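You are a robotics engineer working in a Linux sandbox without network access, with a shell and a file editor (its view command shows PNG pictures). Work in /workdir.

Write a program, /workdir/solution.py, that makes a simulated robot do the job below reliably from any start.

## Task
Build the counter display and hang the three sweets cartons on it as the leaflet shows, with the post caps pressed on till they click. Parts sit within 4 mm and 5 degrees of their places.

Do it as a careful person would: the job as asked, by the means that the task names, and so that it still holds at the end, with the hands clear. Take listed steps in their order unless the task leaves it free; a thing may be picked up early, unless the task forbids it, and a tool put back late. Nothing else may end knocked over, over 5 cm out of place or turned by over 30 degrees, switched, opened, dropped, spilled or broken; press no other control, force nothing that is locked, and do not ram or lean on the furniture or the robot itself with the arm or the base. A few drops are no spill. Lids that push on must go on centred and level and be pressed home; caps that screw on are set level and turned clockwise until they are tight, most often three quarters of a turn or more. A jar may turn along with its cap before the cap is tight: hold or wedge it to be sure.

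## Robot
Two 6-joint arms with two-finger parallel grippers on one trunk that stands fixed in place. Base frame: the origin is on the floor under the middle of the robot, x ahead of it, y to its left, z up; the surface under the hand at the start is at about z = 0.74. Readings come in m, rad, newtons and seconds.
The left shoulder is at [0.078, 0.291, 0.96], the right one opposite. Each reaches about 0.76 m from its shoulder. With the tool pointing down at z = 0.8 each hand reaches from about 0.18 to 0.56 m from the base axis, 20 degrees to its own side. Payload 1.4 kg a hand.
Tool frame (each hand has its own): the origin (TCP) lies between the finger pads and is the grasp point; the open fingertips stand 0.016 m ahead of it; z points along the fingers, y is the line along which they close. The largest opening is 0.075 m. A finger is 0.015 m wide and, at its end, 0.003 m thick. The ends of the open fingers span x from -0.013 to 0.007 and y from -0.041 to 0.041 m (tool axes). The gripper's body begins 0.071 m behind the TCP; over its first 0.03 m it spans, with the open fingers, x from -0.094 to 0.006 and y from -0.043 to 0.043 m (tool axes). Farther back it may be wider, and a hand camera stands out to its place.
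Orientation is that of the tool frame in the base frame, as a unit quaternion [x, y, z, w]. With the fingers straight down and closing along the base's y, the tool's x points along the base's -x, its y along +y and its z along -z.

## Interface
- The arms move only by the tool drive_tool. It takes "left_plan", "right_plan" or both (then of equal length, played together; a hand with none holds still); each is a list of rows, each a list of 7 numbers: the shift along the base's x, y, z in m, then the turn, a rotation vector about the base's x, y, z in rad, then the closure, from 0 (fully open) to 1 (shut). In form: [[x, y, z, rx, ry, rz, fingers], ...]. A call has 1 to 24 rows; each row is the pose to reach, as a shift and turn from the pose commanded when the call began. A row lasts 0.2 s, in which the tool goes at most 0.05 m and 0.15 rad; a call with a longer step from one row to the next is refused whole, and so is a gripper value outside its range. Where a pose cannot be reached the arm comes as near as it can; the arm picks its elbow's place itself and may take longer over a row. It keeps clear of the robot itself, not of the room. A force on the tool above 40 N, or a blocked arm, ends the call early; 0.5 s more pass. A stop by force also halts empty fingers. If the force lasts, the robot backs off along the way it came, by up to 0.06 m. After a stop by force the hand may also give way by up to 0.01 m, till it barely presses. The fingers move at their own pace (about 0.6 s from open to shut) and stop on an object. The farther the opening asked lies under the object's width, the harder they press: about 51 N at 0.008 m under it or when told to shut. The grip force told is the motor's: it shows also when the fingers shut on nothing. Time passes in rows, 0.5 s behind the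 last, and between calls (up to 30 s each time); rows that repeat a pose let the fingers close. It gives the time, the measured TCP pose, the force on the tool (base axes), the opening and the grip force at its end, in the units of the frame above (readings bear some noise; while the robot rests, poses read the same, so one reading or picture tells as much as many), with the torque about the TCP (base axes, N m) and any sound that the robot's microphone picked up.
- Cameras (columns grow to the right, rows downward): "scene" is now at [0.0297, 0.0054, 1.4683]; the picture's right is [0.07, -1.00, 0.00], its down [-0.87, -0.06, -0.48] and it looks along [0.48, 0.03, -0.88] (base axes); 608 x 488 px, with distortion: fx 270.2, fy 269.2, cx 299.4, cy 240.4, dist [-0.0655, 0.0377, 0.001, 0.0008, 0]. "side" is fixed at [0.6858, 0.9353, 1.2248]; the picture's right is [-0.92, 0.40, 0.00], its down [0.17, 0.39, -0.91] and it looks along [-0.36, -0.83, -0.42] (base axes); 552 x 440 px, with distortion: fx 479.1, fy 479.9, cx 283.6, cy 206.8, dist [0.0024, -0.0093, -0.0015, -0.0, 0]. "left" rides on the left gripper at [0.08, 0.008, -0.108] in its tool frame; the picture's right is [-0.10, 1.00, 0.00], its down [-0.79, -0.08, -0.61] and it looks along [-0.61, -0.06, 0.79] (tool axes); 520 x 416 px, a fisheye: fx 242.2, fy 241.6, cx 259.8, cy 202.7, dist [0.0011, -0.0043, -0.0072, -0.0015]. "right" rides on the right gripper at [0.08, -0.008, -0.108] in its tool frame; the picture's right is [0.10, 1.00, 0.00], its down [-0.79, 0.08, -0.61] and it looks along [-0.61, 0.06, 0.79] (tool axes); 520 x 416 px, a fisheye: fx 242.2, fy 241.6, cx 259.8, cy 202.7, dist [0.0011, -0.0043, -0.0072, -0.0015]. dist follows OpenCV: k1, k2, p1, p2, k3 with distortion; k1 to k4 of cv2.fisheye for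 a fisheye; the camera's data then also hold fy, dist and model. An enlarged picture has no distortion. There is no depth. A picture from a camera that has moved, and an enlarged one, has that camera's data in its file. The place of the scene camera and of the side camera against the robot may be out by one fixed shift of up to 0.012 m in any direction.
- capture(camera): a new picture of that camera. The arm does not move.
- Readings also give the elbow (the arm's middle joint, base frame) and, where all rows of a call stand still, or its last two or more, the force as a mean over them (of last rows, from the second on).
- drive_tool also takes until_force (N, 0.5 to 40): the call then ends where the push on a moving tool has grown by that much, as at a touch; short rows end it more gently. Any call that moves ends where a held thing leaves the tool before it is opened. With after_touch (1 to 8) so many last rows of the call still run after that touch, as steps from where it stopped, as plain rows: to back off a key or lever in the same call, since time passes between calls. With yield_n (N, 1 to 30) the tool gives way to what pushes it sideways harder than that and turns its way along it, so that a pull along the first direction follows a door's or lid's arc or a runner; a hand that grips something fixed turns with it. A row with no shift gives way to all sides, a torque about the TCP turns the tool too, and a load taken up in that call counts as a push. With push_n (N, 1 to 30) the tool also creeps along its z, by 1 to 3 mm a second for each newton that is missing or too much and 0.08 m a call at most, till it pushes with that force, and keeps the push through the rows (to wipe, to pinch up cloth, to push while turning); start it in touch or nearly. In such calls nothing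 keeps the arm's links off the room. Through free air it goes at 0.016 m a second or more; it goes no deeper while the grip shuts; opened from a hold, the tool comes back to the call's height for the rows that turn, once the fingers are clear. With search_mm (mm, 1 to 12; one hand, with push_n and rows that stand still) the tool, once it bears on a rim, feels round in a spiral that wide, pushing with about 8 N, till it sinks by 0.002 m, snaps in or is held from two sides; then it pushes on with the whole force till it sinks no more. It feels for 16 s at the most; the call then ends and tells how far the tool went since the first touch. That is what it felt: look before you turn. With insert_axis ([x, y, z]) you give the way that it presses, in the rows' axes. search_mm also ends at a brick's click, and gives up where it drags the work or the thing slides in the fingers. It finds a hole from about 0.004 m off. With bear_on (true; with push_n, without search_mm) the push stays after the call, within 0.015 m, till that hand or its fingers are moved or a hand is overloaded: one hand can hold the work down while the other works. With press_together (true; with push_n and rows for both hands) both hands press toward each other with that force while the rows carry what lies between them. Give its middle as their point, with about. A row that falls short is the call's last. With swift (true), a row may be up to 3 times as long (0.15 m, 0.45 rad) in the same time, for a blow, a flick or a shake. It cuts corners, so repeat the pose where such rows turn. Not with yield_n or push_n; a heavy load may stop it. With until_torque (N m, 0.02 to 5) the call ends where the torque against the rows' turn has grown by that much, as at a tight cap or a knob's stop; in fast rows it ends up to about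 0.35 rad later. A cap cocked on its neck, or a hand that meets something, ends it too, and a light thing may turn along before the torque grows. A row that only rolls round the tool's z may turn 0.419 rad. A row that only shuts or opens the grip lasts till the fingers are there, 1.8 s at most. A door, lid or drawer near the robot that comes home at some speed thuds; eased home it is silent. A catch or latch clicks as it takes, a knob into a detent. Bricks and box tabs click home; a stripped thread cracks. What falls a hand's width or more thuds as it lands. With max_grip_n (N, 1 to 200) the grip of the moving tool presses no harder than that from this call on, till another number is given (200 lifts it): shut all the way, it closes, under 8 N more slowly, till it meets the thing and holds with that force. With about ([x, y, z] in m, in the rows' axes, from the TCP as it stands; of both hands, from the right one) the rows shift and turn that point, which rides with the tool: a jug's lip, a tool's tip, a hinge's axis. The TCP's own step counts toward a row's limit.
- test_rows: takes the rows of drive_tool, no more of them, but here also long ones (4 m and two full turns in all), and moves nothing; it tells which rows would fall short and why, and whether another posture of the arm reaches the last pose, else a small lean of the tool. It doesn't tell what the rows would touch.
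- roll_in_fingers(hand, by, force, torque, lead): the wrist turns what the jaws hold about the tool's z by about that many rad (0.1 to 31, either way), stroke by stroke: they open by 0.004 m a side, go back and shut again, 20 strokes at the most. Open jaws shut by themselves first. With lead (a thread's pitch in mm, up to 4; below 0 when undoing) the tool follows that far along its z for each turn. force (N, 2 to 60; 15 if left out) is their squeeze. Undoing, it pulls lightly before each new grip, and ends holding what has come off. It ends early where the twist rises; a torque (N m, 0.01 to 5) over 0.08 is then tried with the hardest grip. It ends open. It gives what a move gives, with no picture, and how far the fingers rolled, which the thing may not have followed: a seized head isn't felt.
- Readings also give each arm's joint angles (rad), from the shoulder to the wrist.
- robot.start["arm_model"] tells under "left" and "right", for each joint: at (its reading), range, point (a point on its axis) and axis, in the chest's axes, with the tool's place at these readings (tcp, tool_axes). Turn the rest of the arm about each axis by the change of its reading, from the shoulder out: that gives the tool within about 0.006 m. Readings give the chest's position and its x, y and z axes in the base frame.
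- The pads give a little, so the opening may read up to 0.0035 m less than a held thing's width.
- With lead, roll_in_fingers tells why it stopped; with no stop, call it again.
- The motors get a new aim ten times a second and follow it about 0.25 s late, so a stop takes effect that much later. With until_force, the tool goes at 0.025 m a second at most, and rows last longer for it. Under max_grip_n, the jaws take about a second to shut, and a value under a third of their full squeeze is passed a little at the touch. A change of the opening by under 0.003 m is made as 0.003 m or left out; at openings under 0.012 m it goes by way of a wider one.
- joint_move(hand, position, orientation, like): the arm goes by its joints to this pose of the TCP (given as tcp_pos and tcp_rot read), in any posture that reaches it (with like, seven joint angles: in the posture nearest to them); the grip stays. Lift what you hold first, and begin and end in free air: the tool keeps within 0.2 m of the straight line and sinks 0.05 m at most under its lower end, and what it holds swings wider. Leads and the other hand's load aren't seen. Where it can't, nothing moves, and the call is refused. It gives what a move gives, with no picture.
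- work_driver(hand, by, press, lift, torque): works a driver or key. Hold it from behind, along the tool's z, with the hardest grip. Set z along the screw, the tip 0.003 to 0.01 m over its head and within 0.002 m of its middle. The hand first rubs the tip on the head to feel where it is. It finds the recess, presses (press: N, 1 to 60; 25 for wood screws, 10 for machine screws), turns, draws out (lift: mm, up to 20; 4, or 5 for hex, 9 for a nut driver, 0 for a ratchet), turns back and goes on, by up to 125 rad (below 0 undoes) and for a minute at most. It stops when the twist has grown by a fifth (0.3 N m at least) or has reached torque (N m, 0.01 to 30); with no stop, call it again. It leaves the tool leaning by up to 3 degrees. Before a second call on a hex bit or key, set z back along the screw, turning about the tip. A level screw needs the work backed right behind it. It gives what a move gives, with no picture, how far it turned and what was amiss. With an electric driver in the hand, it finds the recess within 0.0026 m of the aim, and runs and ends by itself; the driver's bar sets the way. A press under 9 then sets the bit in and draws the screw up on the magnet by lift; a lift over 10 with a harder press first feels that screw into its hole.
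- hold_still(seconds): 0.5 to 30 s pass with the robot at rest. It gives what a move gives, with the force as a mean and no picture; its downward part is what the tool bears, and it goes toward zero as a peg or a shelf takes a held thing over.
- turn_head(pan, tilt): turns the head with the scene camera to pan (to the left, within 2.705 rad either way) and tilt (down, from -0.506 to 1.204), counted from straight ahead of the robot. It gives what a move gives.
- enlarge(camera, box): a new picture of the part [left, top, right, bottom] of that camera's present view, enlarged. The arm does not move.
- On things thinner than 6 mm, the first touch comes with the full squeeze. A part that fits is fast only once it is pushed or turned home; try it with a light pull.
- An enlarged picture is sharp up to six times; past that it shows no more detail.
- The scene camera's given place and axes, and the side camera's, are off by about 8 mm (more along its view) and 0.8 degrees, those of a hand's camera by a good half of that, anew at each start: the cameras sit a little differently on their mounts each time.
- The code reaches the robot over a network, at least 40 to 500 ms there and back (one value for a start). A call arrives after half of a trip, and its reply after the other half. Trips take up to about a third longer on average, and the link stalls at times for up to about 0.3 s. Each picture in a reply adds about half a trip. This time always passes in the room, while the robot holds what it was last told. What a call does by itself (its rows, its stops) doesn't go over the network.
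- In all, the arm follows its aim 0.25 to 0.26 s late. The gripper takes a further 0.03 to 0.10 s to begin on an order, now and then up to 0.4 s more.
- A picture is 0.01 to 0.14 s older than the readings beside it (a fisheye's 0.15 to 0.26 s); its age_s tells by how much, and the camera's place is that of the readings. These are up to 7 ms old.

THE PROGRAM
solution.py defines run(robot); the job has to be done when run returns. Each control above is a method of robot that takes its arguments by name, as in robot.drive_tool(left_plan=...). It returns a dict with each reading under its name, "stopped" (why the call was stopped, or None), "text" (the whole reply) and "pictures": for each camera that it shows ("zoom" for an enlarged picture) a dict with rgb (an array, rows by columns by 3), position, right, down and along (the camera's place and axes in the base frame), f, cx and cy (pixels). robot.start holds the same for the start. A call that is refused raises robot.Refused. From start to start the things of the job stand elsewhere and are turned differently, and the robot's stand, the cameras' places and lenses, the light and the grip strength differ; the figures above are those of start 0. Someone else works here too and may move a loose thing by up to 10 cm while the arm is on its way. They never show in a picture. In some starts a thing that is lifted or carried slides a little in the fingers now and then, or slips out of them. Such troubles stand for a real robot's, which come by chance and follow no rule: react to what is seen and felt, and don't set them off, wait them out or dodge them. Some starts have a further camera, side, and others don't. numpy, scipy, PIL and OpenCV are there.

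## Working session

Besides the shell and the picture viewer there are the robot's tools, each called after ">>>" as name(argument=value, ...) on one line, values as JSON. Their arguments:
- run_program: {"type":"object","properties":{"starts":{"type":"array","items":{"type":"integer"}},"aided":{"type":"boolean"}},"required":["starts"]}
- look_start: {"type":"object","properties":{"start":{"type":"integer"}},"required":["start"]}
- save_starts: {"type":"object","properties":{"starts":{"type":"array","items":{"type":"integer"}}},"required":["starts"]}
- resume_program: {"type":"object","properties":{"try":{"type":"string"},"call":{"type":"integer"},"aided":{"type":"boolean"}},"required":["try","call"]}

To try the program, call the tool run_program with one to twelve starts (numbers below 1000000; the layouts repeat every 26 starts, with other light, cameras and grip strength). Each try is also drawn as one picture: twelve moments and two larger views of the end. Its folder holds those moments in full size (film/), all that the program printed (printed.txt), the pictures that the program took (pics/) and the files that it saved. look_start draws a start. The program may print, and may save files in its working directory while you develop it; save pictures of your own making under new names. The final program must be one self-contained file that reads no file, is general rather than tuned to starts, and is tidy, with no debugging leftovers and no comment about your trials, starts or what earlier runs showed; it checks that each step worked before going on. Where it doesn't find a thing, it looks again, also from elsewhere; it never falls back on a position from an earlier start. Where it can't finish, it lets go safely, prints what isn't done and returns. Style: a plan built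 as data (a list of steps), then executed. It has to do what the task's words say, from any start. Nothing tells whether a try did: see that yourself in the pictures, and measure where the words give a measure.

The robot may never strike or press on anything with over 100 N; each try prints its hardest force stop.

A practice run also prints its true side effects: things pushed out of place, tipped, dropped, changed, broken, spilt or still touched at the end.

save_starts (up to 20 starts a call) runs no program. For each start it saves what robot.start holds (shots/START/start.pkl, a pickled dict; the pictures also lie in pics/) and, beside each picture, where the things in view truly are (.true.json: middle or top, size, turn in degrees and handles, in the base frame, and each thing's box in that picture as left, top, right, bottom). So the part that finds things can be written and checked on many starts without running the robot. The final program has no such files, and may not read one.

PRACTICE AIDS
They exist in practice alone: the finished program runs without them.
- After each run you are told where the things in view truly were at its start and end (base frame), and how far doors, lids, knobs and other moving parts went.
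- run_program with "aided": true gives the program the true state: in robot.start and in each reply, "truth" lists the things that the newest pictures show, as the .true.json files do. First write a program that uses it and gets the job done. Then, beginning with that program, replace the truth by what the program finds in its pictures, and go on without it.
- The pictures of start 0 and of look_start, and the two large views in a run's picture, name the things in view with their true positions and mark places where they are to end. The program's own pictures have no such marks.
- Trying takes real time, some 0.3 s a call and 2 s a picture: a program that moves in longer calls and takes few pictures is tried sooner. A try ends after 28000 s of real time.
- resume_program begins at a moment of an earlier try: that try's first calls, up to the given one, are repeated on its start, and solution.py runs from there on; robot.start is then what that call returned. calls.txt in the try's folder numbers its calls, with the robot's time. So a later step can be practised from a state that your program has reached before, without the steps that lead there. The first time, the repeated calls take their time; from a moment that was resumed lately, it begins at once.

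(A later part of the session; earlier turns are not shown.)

```bash
cd /workdir && ls && ls src && wc -l src/*.py
```

```text
build.py
dev
layouts.py
mont.py
pics
runs
shots
solution.py
src
start0
__pycache__
a_geometry.py
b_shapes.py
c_planning.py
d_vision.py
e_finding.py
f_robot.py
g_job.py
   147 src/a_geometry.py
   251 src/b_shapes.py
   781 src/c_planning.py
   234 src/d_vision.py
   490 src/e_finding.py
   354 src/f_robot.py
   742 src/g_job.py
  2999 total
```

```bash
cd /workdir && cat src/e_finding.py
```

```text
from d_vision import *  # DEV


# ---------------------------------------------------------------- finding loose things

# How much a pixel has a colour, from its log ratios red/green and blue/green and its log brightness, all against the mat's.
# The foot has the hue of the blue parts, so their brightness is taken against the foot's.
COLOURS = {
    "red": lambda r, b, light: ramp(r, 0.65, 0.85) * ramp(b, -0.75, -0.55),
    "pink": lambda r, b, light: ramp(r, 0.22, 0.34) * ramp(r, 1.1, 0.85) * ramp(b, -0.08, 0.02),
    "yellow": lambda r, b, light: ramp(-b, 0.45, 0.6) * ramp(-b / r.clip(0.1), 2.05, 2.45),
    "blue": lambda r, b, light: ramp(b - r, 0.1, 0.2) * ramp(light, 0.2, 0.4),
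    "black": lambda r, b, light: np.max([ramp(light, -0.3, -0.7) * ramp(np.abs(r), 0.25, 0.15) * ramp(b, -0.3, -0.15),
                                         ramp(light, -1, -1.3) * ramp(r, 0.65, 0.5),
                                         0.5 * ramp(b, 0.015, 0.035) * ramp(np.abs(r - 0.04), 0.06, 0.04)], axis=0),
    "white": lambda r, b, light: np.maximum(ramp(light, 0.2, 0.35), dotted(light)) * ramp(np.hypot(r, b), 0.2, 0.1),
}
VIVID = ("red", "yellow", "pink")
DULL = [SHAPES[kind] for kind in ("foot", "post", "plain", "notched")]


def dotted(light):
    """The areas of a picture that are set with small dark spots, as a pegboard is."""
    def disk(radius, thickness=-1):
        return cv2.circle(np.zeros((2 * radius + 1,) * 2, np.uint8), (radius, radius), radius, 1, thickness)

    dots = np.uint8(cv2.erode(light, disk(7, 1)) - light > 0.2)
    return cv2.erode(cv2.dilate(dots, disk(24)), disk(15))


def on_foot(P, margin=0.0):
    return (np.abs(P[..., :2]) < FOOT.corners[:, :2].max(0) + margin).all(-1)


def colour_tells(part, P):
    """Whether a part at P stands out by its colour. Bare metal mirrors what is round it, and the foot is black."""
    return part.colour in COLOURS and not (part.colour == "black" and on_foot(P, -0.01))


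def find_foot(pic):
    """The kit's rough pose, from the one dark rectangle of the foot's size that has lighter mat all round."""
    x, y = np.meshgrid(np.arange(150, 850, 5), np.arange(-550, 550, 5), indexing="ij")
    uv = pic.project(apply(inv(pic.told), np.stack([x, y, np.full_like(x, MAT_Z + 5)], -1) * MM)).astype(np.float32)
    light = np.log(cv2.remap(pic.smooth, uv, None, cv2.INTER_LINEAR, borderMode=cv2.BORDER_REPLICATE)[..., 1])
    found = []
    for yaw in range(-20, 21, 4):
        u, v = rot(Z, -yaw * DEG)[:2, :2] @ np.mgrid[-150:151:5, -210:211:5].reshape(2, -1)
        beyond = np.maximum(np.abs(u) - 65, np.abs(v) - 150).reshape(61, 85)
        inner, outer = (-20 < beyond) & (beyond < 0), (0 < beyond) & (beyond < 20)
        contrast = cv2.filter2D(light, -1, outer / outer.sum() - inner / inner.sum())
        found.append((contrast.max(), x.flat[contrast.argmax()], y.flat[contrast.argmax()], yaw))
    _, x, y, yaw = max(found)
    return at(x, y, MAT_Z) @ turn(Z, yaw)


def sharp_slopes(picture):
    """How the colours change across and down a picture, without the soft slopes of shadows."""
    fine = picture - cv2.GaussianBlur(picture, (0, 0), 3)
    return [cv2.Sobel(fine, -1, *order) / 4 for order in ((1, 0), (0, 1))]


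class View:
    """A picture with its camera's true pose, the arms' bodies at that time, and its colours against the mat's."""

    def __init__(self, pic, camera, arms, mat):
        self.pic, self.camera, self.eye, self.arms = pic, camera, camera[:3, 3], arms
        level = np.log(cv2.GaussianBlur(pic.rgb.astype(np.float32), (0, 0), 0.9) * 100 / mat + 3) - np.log(103)
        self.colours = level[..., 0] - level[..., 1], level[..., 2] - level[..., 1], level[..., 1].copy()

    def mask(self, colour):
        red, blue, light = self.colours
        if colour == "blue":
            P = np.mgrid[-55:56:10, -140:141:10, 10:11].reshape(3, -1).T * MM
            P = P[self.clear(P, [])]
            light = light - (np.percentile(self.sample(light, P), 35) if len(P) > 30 else -1)
        return COLOURS[colour](red, blue, light).astype(np.float32)

    def sample(self, image, P):
        u, v = self.pic.project(apply(inv(self.camera), P)).round().clip(0, self.pic.size - 1).astype(int).T
        return image[v, u]

    def clear(self, P, bodies):
        """Which points are in the picture with nothing before them."""
        return self.pic.shows(apply(inv(self.camera), P)) & ~hidden(P, self.eye, planes_of(bodies + self.arms))

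    def ground(self, uv, z):
        rays = self.pic.rays(uv) @ self.camera[:3, :3].T
        return self.eye + rays * (z - self.eye[2]) / np.minimum(rays[:, 2:], -0.05)

    def floor(self, uv, foot=True):
        """Where the rays of pixels come just above the mat, or above the foot if that counts as floor."""
        high = self.ground(uv, 0.014)
        return np.where(foot & on_foot(high, -3 * MM)[:, None], high, self.ground(uv, 0.003))

    def covered(self, P, bodies, margin=1.5 * MM):
        return hidden(P, self.eye, planes_of(bodies), -margin) | hidden(P, self.eye, planes_of(self.arms), -8 * MM)

    def gloom(self):
        """Which pixels lie in dark areas that are too broad for a cap, such as the robot's trunk or the ground."""
        def distance(inside):
            return cv2.distanceTransform(inside.astype(np.uint8), cv2.DIST_L2, 5) * pixel

        uv = (np.mgrid[:24, :24].T.reshape(-1, 2) + 0.5) * self.pic.size / 24
        pixel = cv2.resize(self.grain(self.ground(uv, 0)).reshape(24, 24).astype(np.float32) / 2, self.pic.size.tolist())
        return distance(distance(self.mask("black") > 0.6) < 21 * MM) < 23 * MM

    def plain(self, uv, bodies):
        """Which pixels look at floor on or by the mat where no known body, nor the mat's border, makes edges."""
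        P, low, high = self.floor(uv), *np.array([MAT_X, MAT_Y]).T * MM
        beyond = np.maximum(low - P[:, :2], P[:, :2] - high).max(1)
        plain = (beyond < 0.06) & (np.abs(beyond + 4 * MM) > 12 * MM) & self.pic.shows(apply(inv(self.camera), P))
        plain[plain] = ~self.covered(P[plain], bodies, 3 * MM)
        return plain

    def grain(self, P):
        """The width of two pixels at these points."""
        return 2 * norm(P - self.eye, axis=1) / self.pic.focal[0]

    def colour_spots(self, part, bodies):
        """The patches of the part's colour that no known body explains: how well their size fits, and their middles."""
        mask = ((self.mask(part.colour) > 0.6) & ~(self.gloom if part.colour == "black" else np.False_))[::2, ::2]
        if not mask.any():
            return []
        P = self.floor(np.argwhere(mask)[:, ::-1] * 2, part.colour != "black")
        rim = 5 * MM if part.colour == "black" else 0       # leaves out the strips of shadow
        low, high = np.array([TABLE_X, TABLE_Y]).T * MM
        keep = ((P[:, :2] > low) & (P[:, :2] < high)).all(1) & self.pic.shows(apply(inv(self.camera), P))
        keep &= cv2.distanceTransform(mask.astype(np.uint8), cv2.DIST_L2, 3)[mask] * self.grain(P) > rim
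        keep[keep] = ~self.covered(P[keep], bodies)
        mask[mask] = keep
        _, _, stats, middles = cv2.connectedComponentsWithStats(cv2.morphologyEx(mask.astype(np.uint8), cv2.MORPH_OPEN, np.ones((2, 2))))
        if len(middles) < 2:
            return []
        size = np.sort(np.ptp(part.shape.corners, axis=0))
        P = self.ground(2 * middles[1:], size[0] / 2)
        share = stats[1:, 4] * self.grain(P) ** 2 / np.prod(size[1:] - 1.5 * rim)
        return [(min(s, 1 / s), p) for s, p in zip(share, P) if 0.12 < s < 5]

    def edge_spots(self, part, bodies):
        """The clusters of crossing edges that no known body explains: how well their amount fits, and their middles."""
        across, down = (slope.mean(2) for slope in sharp_slopes(self.pic.smooth))
        noise = cv2.medianBlur(np.uint8(np.hypot(across, down).clip(0, 0.6) * 400), 21) / 400
        edges = cv2.Canny(*np.int16(100 * np.array([across, down]) / np.maximum(1, 11 * noise)), 20, 40, L2gradient=True) > 0
        if edges.any():
            edges[edges] = self.plain(np.argwhere(edges)[:, ::-1], bodies)
        if not edges.any():
            return []
        P, heading, found = self.floor(np.argwhere(edges)[:, ::-1]), np.exp(2j * np.arctan2(down, across)[edges]), []
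        length, centres = self.grain(P).clip(0, 3 * MM) / 2, P[::max(8, len(P) // 1000)]

        def near(centre):
            return (norm(P - centre, axis=1) < 0.9 * part.shape.radius) * length

        share = np.array([w.sum() - abs(w @ heading) for w in map(near, centres)]) / part.shape.radius / 3
        for k in np.argsort(-share)[:(share > 0.15).sum()]:
            middle = np.average(P, 0, near(centres[k]))
            if not colour_tells(part, middle) and all(norm(middle - other) > part.shape.radius for _, other in found):
                found.append((np.tanh(share[k]), middle))
        return found

    def aimed(self, middle, radius, n):
        """A small straight view of a place: the projection into it, its points at that distance, and their pixels."""
        along = unit(middle - self.eye)
        right = unit(np.cross(self.camera[:3, 1], along))
        frame, distance = pose(self.eye, np.array([right, np.cross(along, right), along]).T), norm(middle - self.eye)
        focal = n / 2 * distance / radius
        v, u = (np.mgrid[:n, :n].reshape(2, -1) - (n - 1) / 2) / focal
        P = apply(frame, np.c_[u, v, np.ones(n * n)] * distance)
        uv = self.pic.project(apply(inv(self.camera), P)).astype(np.float32).reshape(n, n, 2)
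        return np.array([[focal, 0, (n - 1) / 2], [0, focal, (n - 1) / 2], [0, 0, 1]]) @ inv(frame)[:3], P, uv

    def patch(self, part, middle, bodies):
        """The projection into a small view of a place, and how each pixel's colour speaks for the part being there."""
        n = 56 if part.shape.radius < 0.1 else 96
        projection, P, uv = self.aimed(middle, 1.7 * part.shape.radius, n)
        vote = 2 * cv2.remap(self.mask(part.colour), uv, None, cv2.INTER_LINEAR).ravel() - 1
        floor = self.floor(uv, part.colour != "black")
        front = np.where(P[:, 2:] > floor[:, 2:], P, floor)
        alike = self.covered(floor, [body for body in bodies if part.colour not in VIVID or body[0] not in DULL])
        if part.colour == "black":
            alike |= self.sample(self.gloom, P)
        valid = self.pic.shows(apply(inv(self.camera), P)) & ~self.covered(front, bodies) & ~((vote > -0.4) & alike)
        return projection, (vote * valid).reshape(n, n)


def mat_colour(pic, camera, bodies):
    P = np.stack(np.meshgrid(np.linspace(*MAT_X, 14)[1:-1], np.linspace(*MAT_Y, 30)[1:-1], 1), -1).reshape(-1, 3) * MM
    P = P[pic.shows(apply(inv(camera), P)) & ~hidden(P, camera[:3, 3], planes_of(bodies))]
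    u, v = pic.project(apply(inv(camera), P)).round().astype(int).T
    return np.median(pic.rgb[v, u], axis=0) if len(P) >= 15 else None


@functools.cache
def stable_turns(shape):
    """The turns that lay a shape on each face that it can rest on."""
    hull, turns, done = ConvexHull(shape.corners), [], []
    middle = shape.points.mean(0)
    for plane in hull.equations:
        foot = middle - (plane @ np.append(middle, 1)) * plane[:3]
        if (hull.equations @ np.append(foot, 1)).max() < 1e-6 and all(plane[:3] @ d < 0.999 for d in done):
            done.append(plane[:3])
            turns.append(Rotation.align_vectors([-Z], [plane[:3]])[0].as_matrix())
    return np.array(turns)


def outlines(shape, M, size):
    """Masks of the shape as each of the projections M draws it."""
    masks = np.zeros((len(M), *size), np.uint8)
    for hull in shape.hulls:
        corners = np.swapaxes(M[..., :3] @ hull.T + M[..., 3:], 1, 2)
        for mask, uv in zip(masks, np.ascontiguousarray(16 * corners[..., :2] / corners[..., 2:], np.int32)):
            cv2.fillConvexPoly(mask, cv2.convexHull(uv), 1, cv2.LINE_8, 4)
    return masks


def unrest(shape, xy, R, level):
    """How much higher, as a share of its size, a shape lies when turned by R than when level: it would fall back."""
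    return apply(dropped(shape, xy, R) - dropped(shape, xy, level), shape.centre)[:, 2].clip(0) / shape.radius


class ColourMap:
    """The patches of a part's colour round a spot, in several views."""

    def __init__(self, shape, middle, patches):
        self.shape, self.middle, self.patches = shape, middle, patches

    def votes(self, T):
        """For each pose, how much of the colour its outline takes in, less what it covers wrongly."""
        total = sum((outlines(self.shape, projection @ T, vote.shape) * vote).sum((1, 2)) for projection, vote in self.patches)
        return total / (1 + sum(vote.clip(0).sum() for _, vote in self.patches))

    def vote(self, T):
        return self.votes(T[None])[0]

    def poses(self):
        """The resting poses whose outlines fit best, a few for each face, with their votes."""
        shape, rng, found = self.shape, np.random.default_rng(4), []
        for face in stable_turns(shape):
            x = np.r_[self.middle[:2], 0, 0, 0] + rng.normal(size=(120, 5)) * [0.3 * shape.radius, 0.3 * shape.radius, 10, 0, 0]
            for k, spread in enumerate((1, 0.7, 0.45, 0.3, 0.2, 0)):
                level = rot(Z, x[:, 2]) @ face
                R = Rotation.from_rotvec(x[:, 3:] @ np.eye(2, 3)).as_matrix() @ level
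                T = dropped(shape, x[:, :2], R)
                votes = self.votes(T) - 0.12 * norm(x[:, 3:], axis=1) - unrest(shape, x[:, :2], R, level)
                order = np.argsort(-votes)
                if k == 2 and found and votes.max() < max(v for v, _ in found) - 0.25:
                    break
                best = order[np.unique((x[order, 2] % (2 * np.pi) // (np.pi / 4)).astype(int), return_index=True)[1]]
                best = best[np.argsort(-votes[best])][:(8, 6, 4, 4, 4, 4)[k]]
                result = list(zip(votes[best], T[best]))
                noise = rng.normal(size=(60, 5)) * [0.15 * shape.radius, 0.15 * shape.radius, 0.3, 0.3, 0.3] * spread
                noise[::2, 3:] = 0
                x = np.vstack([x[best], np.resize(x[best], (60, 5)) + noise])
            found += result
        return sorted(found, key=lambda f: -f[0])


class EdgeMap:
    """The edges round a spot in one view, for twelve headings. If wary, those that other things may make count less."""
    SIZE, SHIFT = 160, 28

    def __init__(self, shape, middle, view, bodies, wary=True):
        self.shape, self.middle, self.view, self.planes = shape, middle, view, planes_of(bodies)
        self.projection, _, uv = view.aimed(middle, 2.4 * shape.radius, self.SIZE)
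        across, down = sharp_slopes(cv2.remap(view.pic.smooth, uv, None, cv2.INTER_LINEAR, borderMode=cv2.BORDER_REPLICATE))
        steps = [norm(down * np.cos(a) - across * np.sin(a), axis=2) for a in np.arange(12) * np.pi / 12]
        steps = [(step - 1.5 * steps[k - 6] - 0.08).clip(0) for k, step in enumerate(steps)]
        support = np.array([cv2.blur(cv2.dilate(step / (step + 0.25), np.ones((3, 3))), (3, 3)) for step in steps])
        if wary:
            support = np.where(view.plain(uv.reshape(-1, 2), bodies).reshape(uv.shape[:2]), support, support.clip(0, 0.25))
        self.shifted = sliding_window_view(np.pad(support, [(0, 0)] + [(self.SHIFT,) * 2] * 2), (2 * self.SHIFT + 1,) * 2, (1, 2))

    def pixels(self, T, points):
        seen = apply(self.projection @ T, points)
        return seen[..., :2] / seen[..., 2:]

    def votes(self, T):
        """How much of the shape's edges is borne out at pose T, and at each shift from there. Edges all one way count less."""
        _, centres, halves = edge_pieces(self.view.pic, self.view.camera, [self.shape], T[None])
        uv = self.pixels(T, centres)
        along = (self.pixels(T, centres + halves) - uv) @ [1, 1j]
        support = self.shifted[((np.angle(along) * 12 / np.pi).round().astype(int) % 12, *uv.round().clip(0, self.SIZE - 1).astype(int).T[::-1])]
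        total, *bias = np.tensordot(np.abs(along) * [np.ones(len(uv)), np.cos(2 * np.angle(along)), np.sin(2 * np.angle(along))], support, 1)
        return (total - 0.4 * np.hypot(*bias)) / (0.85 * np.abs(along).sum() + 20)

    def vote(self, T):
        return self.votes(T)[self.SHIFT, self.SHIFT]

    def poses(self):
        """The resting poses whose edges fit best, with their votes."""
        shape, eye, found = self.shape, self.view.eye, []
        R = (rot(Z, np.arange(0, 360, 8) * DEG)[:, None] @ stable_turns(shape)).reshape(-1, 3, 3)
        for T in dropped(shape, np.tile(self.middle[:2], (len(R), 1)), R):
            votes = self.votes(T)
            if votes.max() > 0.2:
                uv = self.pixels(T, shape.centre) + np.unravel_index(votes.argmax(), votes.shape)[::-1] - self.SHIFT
                ray = np.linalg.solve(self.projection[:, :3], [*uv, 1])
                for _ in range(2):
                    T = dropped(shape, (eye + ray * (apply(T, shape.centre) - eye)[2] / ray[2])[None, :2], T[:3, :3])[0]
                found += [(votes.max(), T)] * int(gap(shape, T[None], self.planes)[0] > -4 * MM)
        return sorted(found, key=lambda f: -f[0])


def fit_part(part, T, views, bodies, spread):
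    """Fits the part's edges, starting from pose T, with this spread in the kit's axes. Gives the pose and its match."""
    bodies = bodies + views[-1].arms
    shapes, poses = [part.shape] + [shape.bare() for shape, _ in bodies], [place for _, place in bodies]
    centre = pose(apply(T, part.shape.centre))

    def place(x):
        return [v.camera for v in views], np.array([centre @ twist(x) @ inv(centre) @ T] + poses)

    fit = fit_edges([v.pic for v in views], shapes, place, np.diag(spread**2), slack=0.0005)
    return place(fit.x)[1][0], fit.quality(0)


def levelled(shape, R):
    """The turn nearest to R in which the shape rests on a face."""
    downs = -stable_turns(shape)[:, 2] @ R.T
    return Rotation.align_vectors([-Z], [downs[downs[:, 2].argmin()]])[0].as_matrix() @ R


def best_views(views, middle, merit):
    """Up to three views of a spot from different places, those with most merit and detail."""
    views = [v for v in views if v.pic.shows(apply(inv(v.camera), middle[None]))[0]]
    views.sort(key=lambda v: -merit(v) * np.sqrt(v.pic.focal[0] / norm(v.eye - middle)))
    return [v for k, v in enumerate(views) if all(norm(v.eye - other.eye) > 0.03 for other in views[:k])][:3]


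def tint(part, T, views, bodies):
    """How much of what the views show of a part at pose T has its colour, if that is a vivid one."""
    P = apply(T, part.shape.points)
    found = [v.sample(v.mask(part.colour), P[v.clear(P, bodies)]) for v in views if part.colour in VIVID]
    return np.concatenate([[1], *found]).mean()


def confirm(part, T, views, bodies):
    """How well the pictures agree with the part being at about pose T (nan if they don't show it), and its pose there."""
    P = apply(T, part.shape.points)
    shown = {v: v.clear(P, bodies) for v in views}
    views = best_views([v for v in views if shown[v].mean() > 0.25], P.mean(0), lambda v: shown[v].sum())
    if not views:
        return np.nan, T
    T, match = fit_part(part, T, views, bodies, sigmas(2.5, 2))
    DEBUG.append((1, match, 1, 0, T, views))  # DEV
    return (match - 0.15) * ramp(tint(part, T, views, bodies), 0, 0.4), T


def hollowness(T, views, bodies):
    """How strongly the views show a cap's mouth where pose T has it: inside, it is dark, and much darker than its rim."""
    x, y = np.mgrid[-11.7:12:0.78, -13.7:14:0.783].reshape(2, -1)
    outer, inner = np.maximum(np.abs(x), np.abs(y) - 2), np.minimum(np.abs(x), np.abs(y) - 2)
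    P, found = apply(T, np.c_[x, y, 0 * x] * MM), []
    for view in best_views(views, T[:3, 3], lambda view: view.clear(P, bodies).mean() ** 4):
        facing, clear = -T[:3, 2] @ unit(view.eye - T[:3, 3]), view.clear(P, bodies)
        if facing > 0.25 and clear.mean() > 0.8 and view.grain(P)[0] < 1.4 * MM:
            light = view.sample(view.colours[2], P)
            rim, dark = np.percentile(light[clear & (outer > 10.6) & (inner < 9.5)], 30), np.percentile(light[clear & (outer < 9.5)], 15)
            found.append(np.clip(rim - 2 * dark - 2.7, -0.5 if facing > 0.9 else -1, 1))
    return sum(found)


def lettering(T, views, bodies):
    """Where the sign's face is red, on a grid, if the sign is at pose T; nan where no view shows it. Both faces read alike."""
    y, z = np.mgrid[-100:101:2.5, 5:46:2.5].reshape(2, -1)
    total, weight = np.zeros((2, len(y)))
    for view in views:
        facing = unit(apply(inv(T), view.eye))[0]
        P = apply(T, np.c_[np.sign(facing) * np.c_[3 + 0 * y, y], z] * MM)
        detail = view.clear(P, bodies) * (abs(facing) / view.grain(P)) ** 2 * (view.grain(P) < 0.02 * abs(facing))
        total, weight = total + detail * view.sample(view.mask("red"), P), weight + detail
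    return total / np.where(weight > 0, weight, np.nan)


def likeness(a, b):
    both = np.isfinite(a + b)
    return np.corrcoef(a[both], b[both])[0, 1] if both.sum() > 200 and a[both].std() * b[both].std() > 0 else 0


def slot_shift(T, views, bodies):
    """The shift by whole slots with which a post lies farther along than pose T has it. Its edges hardly tell."""
    most = 4
    heights = FIRST_SLOT + SLOT_PITCH * np.arange(-most, SLOTS + most)
    seen = np.zeros(len(heights))
    for view in views:
        eye = apply(inv(T), view.eye)
        P = apply(T, np.array([(10 * np.sign(eye[0]), y, z) for z in heights for y in (-6.5, 0, 6.5)]) * MM)
        left, slot, right = view.sample(view.colours[2], P).reshape(-1, 3).T
        face, facing = np.minimum(left, right), abs(eye[0]) / norm(P[1::3] - view.eye, axis=1)
        clear = view.clear(P, bodies).reshape(-1, 3).all(1) & (view.grain(P[1::3]) < 6 * MM * facing)
        dark = clear & (face - slot > 0.35) & (np.abs(left - right) < 0.4)
        if dark.sum() > 1:
            seen += np.where(dark, 1, -1 * (clear & (face - slot < 0.08) & (face > np.median(face[dark]) - 1.3)))
    shifts = np.arange(-most, most + 1)
    return at(z=SLOT_PITCH * shifts[(sliding_window_view(seen, SLOTS).sum(1) - 0.2 * np.abs(shifts)).argmax()])


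LOOKS_ALIKE = {"post": turn(Z, 90), "notched": half_turn(Y, 42.5)}


def distinct(part, poses):
    """The best few of the voted poses that differ from one another."""
    found = []
    for vote, T in poses:
        if vote > max(0.2, poses[0][0] - 0.3) and len(found) < 10 and not any(same_pose(part, T, other, 0.006, 0.4) for other in found):
            found.append(T)
    return found


def identify(part, middle, views, bodies):
    """How well the pictures agree with the part lying at a spot, and its pose there."""
    shape, by_colour = part.shape, colour_tells(part, middle)
    patch = functools.cache(lambda view: view.patch(part, middle, bodies))
    cloud = middle + np.mgrid[-2:3, -2:3, 0:2].reshape(3, -1).T * shape.radius / 3
    views = best_views(views, middle, lambda view: patch(view)[1].clip(0).sum() if by_colour else view.clear(cloud, bodies).sum() ** 2)
    if not views:
        return 0, None
    clues = ColourMap(shape, middle, [patch(view) for view in views]) if by_colour else EdgeMap(shape, middle, views[0], bodies)

    def judge(T, loose):
        T, match = fit_part(part, T, views, bodies, sigmas(2, 6) if loose else sigmas((3, 3, 0.5), (0.7, 0.7, 6)))
        vote = clues.vote(T)
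        level = levelled(shape, T[:3, :3])
        wobble = unrest(shape, apply(T, shape.centre)[None, :2], T[:3, :3], level)[0]
        tilted = norm(level[2] - T[2, :3]) * shape.radius > 2.5 * MM
        same_face = part.pose is not None and max((T @ same)[2, :3] @ part.pose[2, :3] for same in SAME[part.kind]) > 0.8
        odds = ((0.9 if tilted else 0.75) if loose else 1) * (1.25 if same_face else 1) * max(1 - 2 * wobble, 0.5)
        DEBUG.append((odds * match * np.sqrt(max(vote, 0)), match, vote, (wobble, 0.9 if loose else 1), T, views))  # DEV
        return odds * match**2 * np.sqrt(max(vote, 0)), match * vote, T

    def best_from(starts):
        flat = [judge(dropped(shape, apply(T, shape.centre)[None, :2], levelled(shape, T[:3, :3]))[0], False) for T in starts]
        tilted = sorted((judge(T, True) for T in starts), key=lambda f: -f[0])
        return max([(0, 0, None), *flat, *tilted, *(judge(T, True) for *_, T in tilted[:2])], key=lambda f: f[0])

    best = best_from(distinct(part, clues.poses()) + ([] if part.pose is None else [part.pose]))
    if by_colour and part.colour == "black" and 0.1 < best[1] < 0.35:       # shadows may have misled
        edges = EdgeMap(shape, apply(best[2], shape.centre), views[0], bodies, wary=False)
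        best = max(best, best_from(distinct(part, edges.poses())), key=lambda f: f[0])
    if part.kind in LOOKS_ALIKE and best[1]:
        best = max(best, best_from([best[2] @ LOOKS_ALIKE[part.kind]]), key=lambda f: f[0])
    _, score, T = best
    return score, T @ slot_shift(T, views, bodies) if score and part.kind == "post" else T


DEBUG = []  # DEV


def on_edge(part, views, bodies):
    """Scores and poses for a panel that has fallen straight down and stayed upright. In the shade, only its edges tell."""
    if part.kind not in RACKS or part.last is None:
        return
    R = rot(Z, np.arctan2(-part.last[0, 1], part.last[1, 1]))
    spots = part.last[:3, 3] + np.mgrid[-60:61:12, -35:36:35, :1].reshape(3, -1).T * MM @ R.T
    starts = dropped(part.shape, spots[:, :2], np.tile(R, (len(spots), 1, 1)))
    planes = planes_of(bodies)
    bodies = [(shape if shape is FOOT else shape.grown(2.5 * MM), T) for shape, T in bodies]       # so that their edges don't count
    for T in starts[gap(part.shape, starts, planes) > -2.5 * MM]:
        shown = {view: view.clear(apply(T, part.shape.points), bodies).mean() for view in views}
        if good := best_views([view for view in views if shown[view] > 0.15], apply(T, part.shape.centre), shown.get):
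            T = fit_part(part, T, good, bodies, sigmas((6, 12, 0.5), (0.3, 4, 3)) if abs(R[0, 0]) > 0.7 else sigmas((12, 6, 0.5), (4, 0.3, 3)))[0]
            T, match = fit_part(part, T, good, bodies, sigmas(2, 2))
            DEBUG.append((match, match, 1, 0, T, good))  # DEV
            yield (match - 0.25) * ramp(max(shown.values()), 0.1, 0.3) * (gap(part.shape, T[None], planes)[0] > -2 * MM), T


def search(part, views, bodies):
    """How well the pictures agree with the likeliest pose of a part that may lie anywhere, and that pose."""
    def likeliest(spots, count):
        spots.sort(key=lambda s: -s[0])
        return [p for k, (_, p) in enumerate(spots) if all(norm(p - q) > 0.6 * part.shape.radius for _, q in spots[:k])][:count]

    def middles():
        if part.colour in COLOURS:
            yield from likeliest([s for v in views for s in v.colour_spots(part, bodies)], 8)
        if part.last is not None:
            yield np.append(part.last[:2, 3], 0.01)
        if part.colour in ("metal", "black"):
            yield from likeliest([s for v in views for s in v.edge_spots(part, bodies)], 8 if part.colour == "metal" else 4)

    best = (0, None)
    for middle in middles():
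        score, T = identify(part, middle, views, bodies)
        score *= 0.7 ** sum(norm(middle - spot) < part.shape.radius for spot in part.missed)
        score *= 1 if part.last is None else 0.6 + 0.4 * ramp(norm(middle[:2] - part.last[:2, 3]), 0.4, 0.25)
        best = max(best, (score, T), key=lambda f: f[0])
        if best[0] > 0.3:
            return best
    return max([best, *on_edge(part, views, bodies)], key=lambda f: f[0])
```

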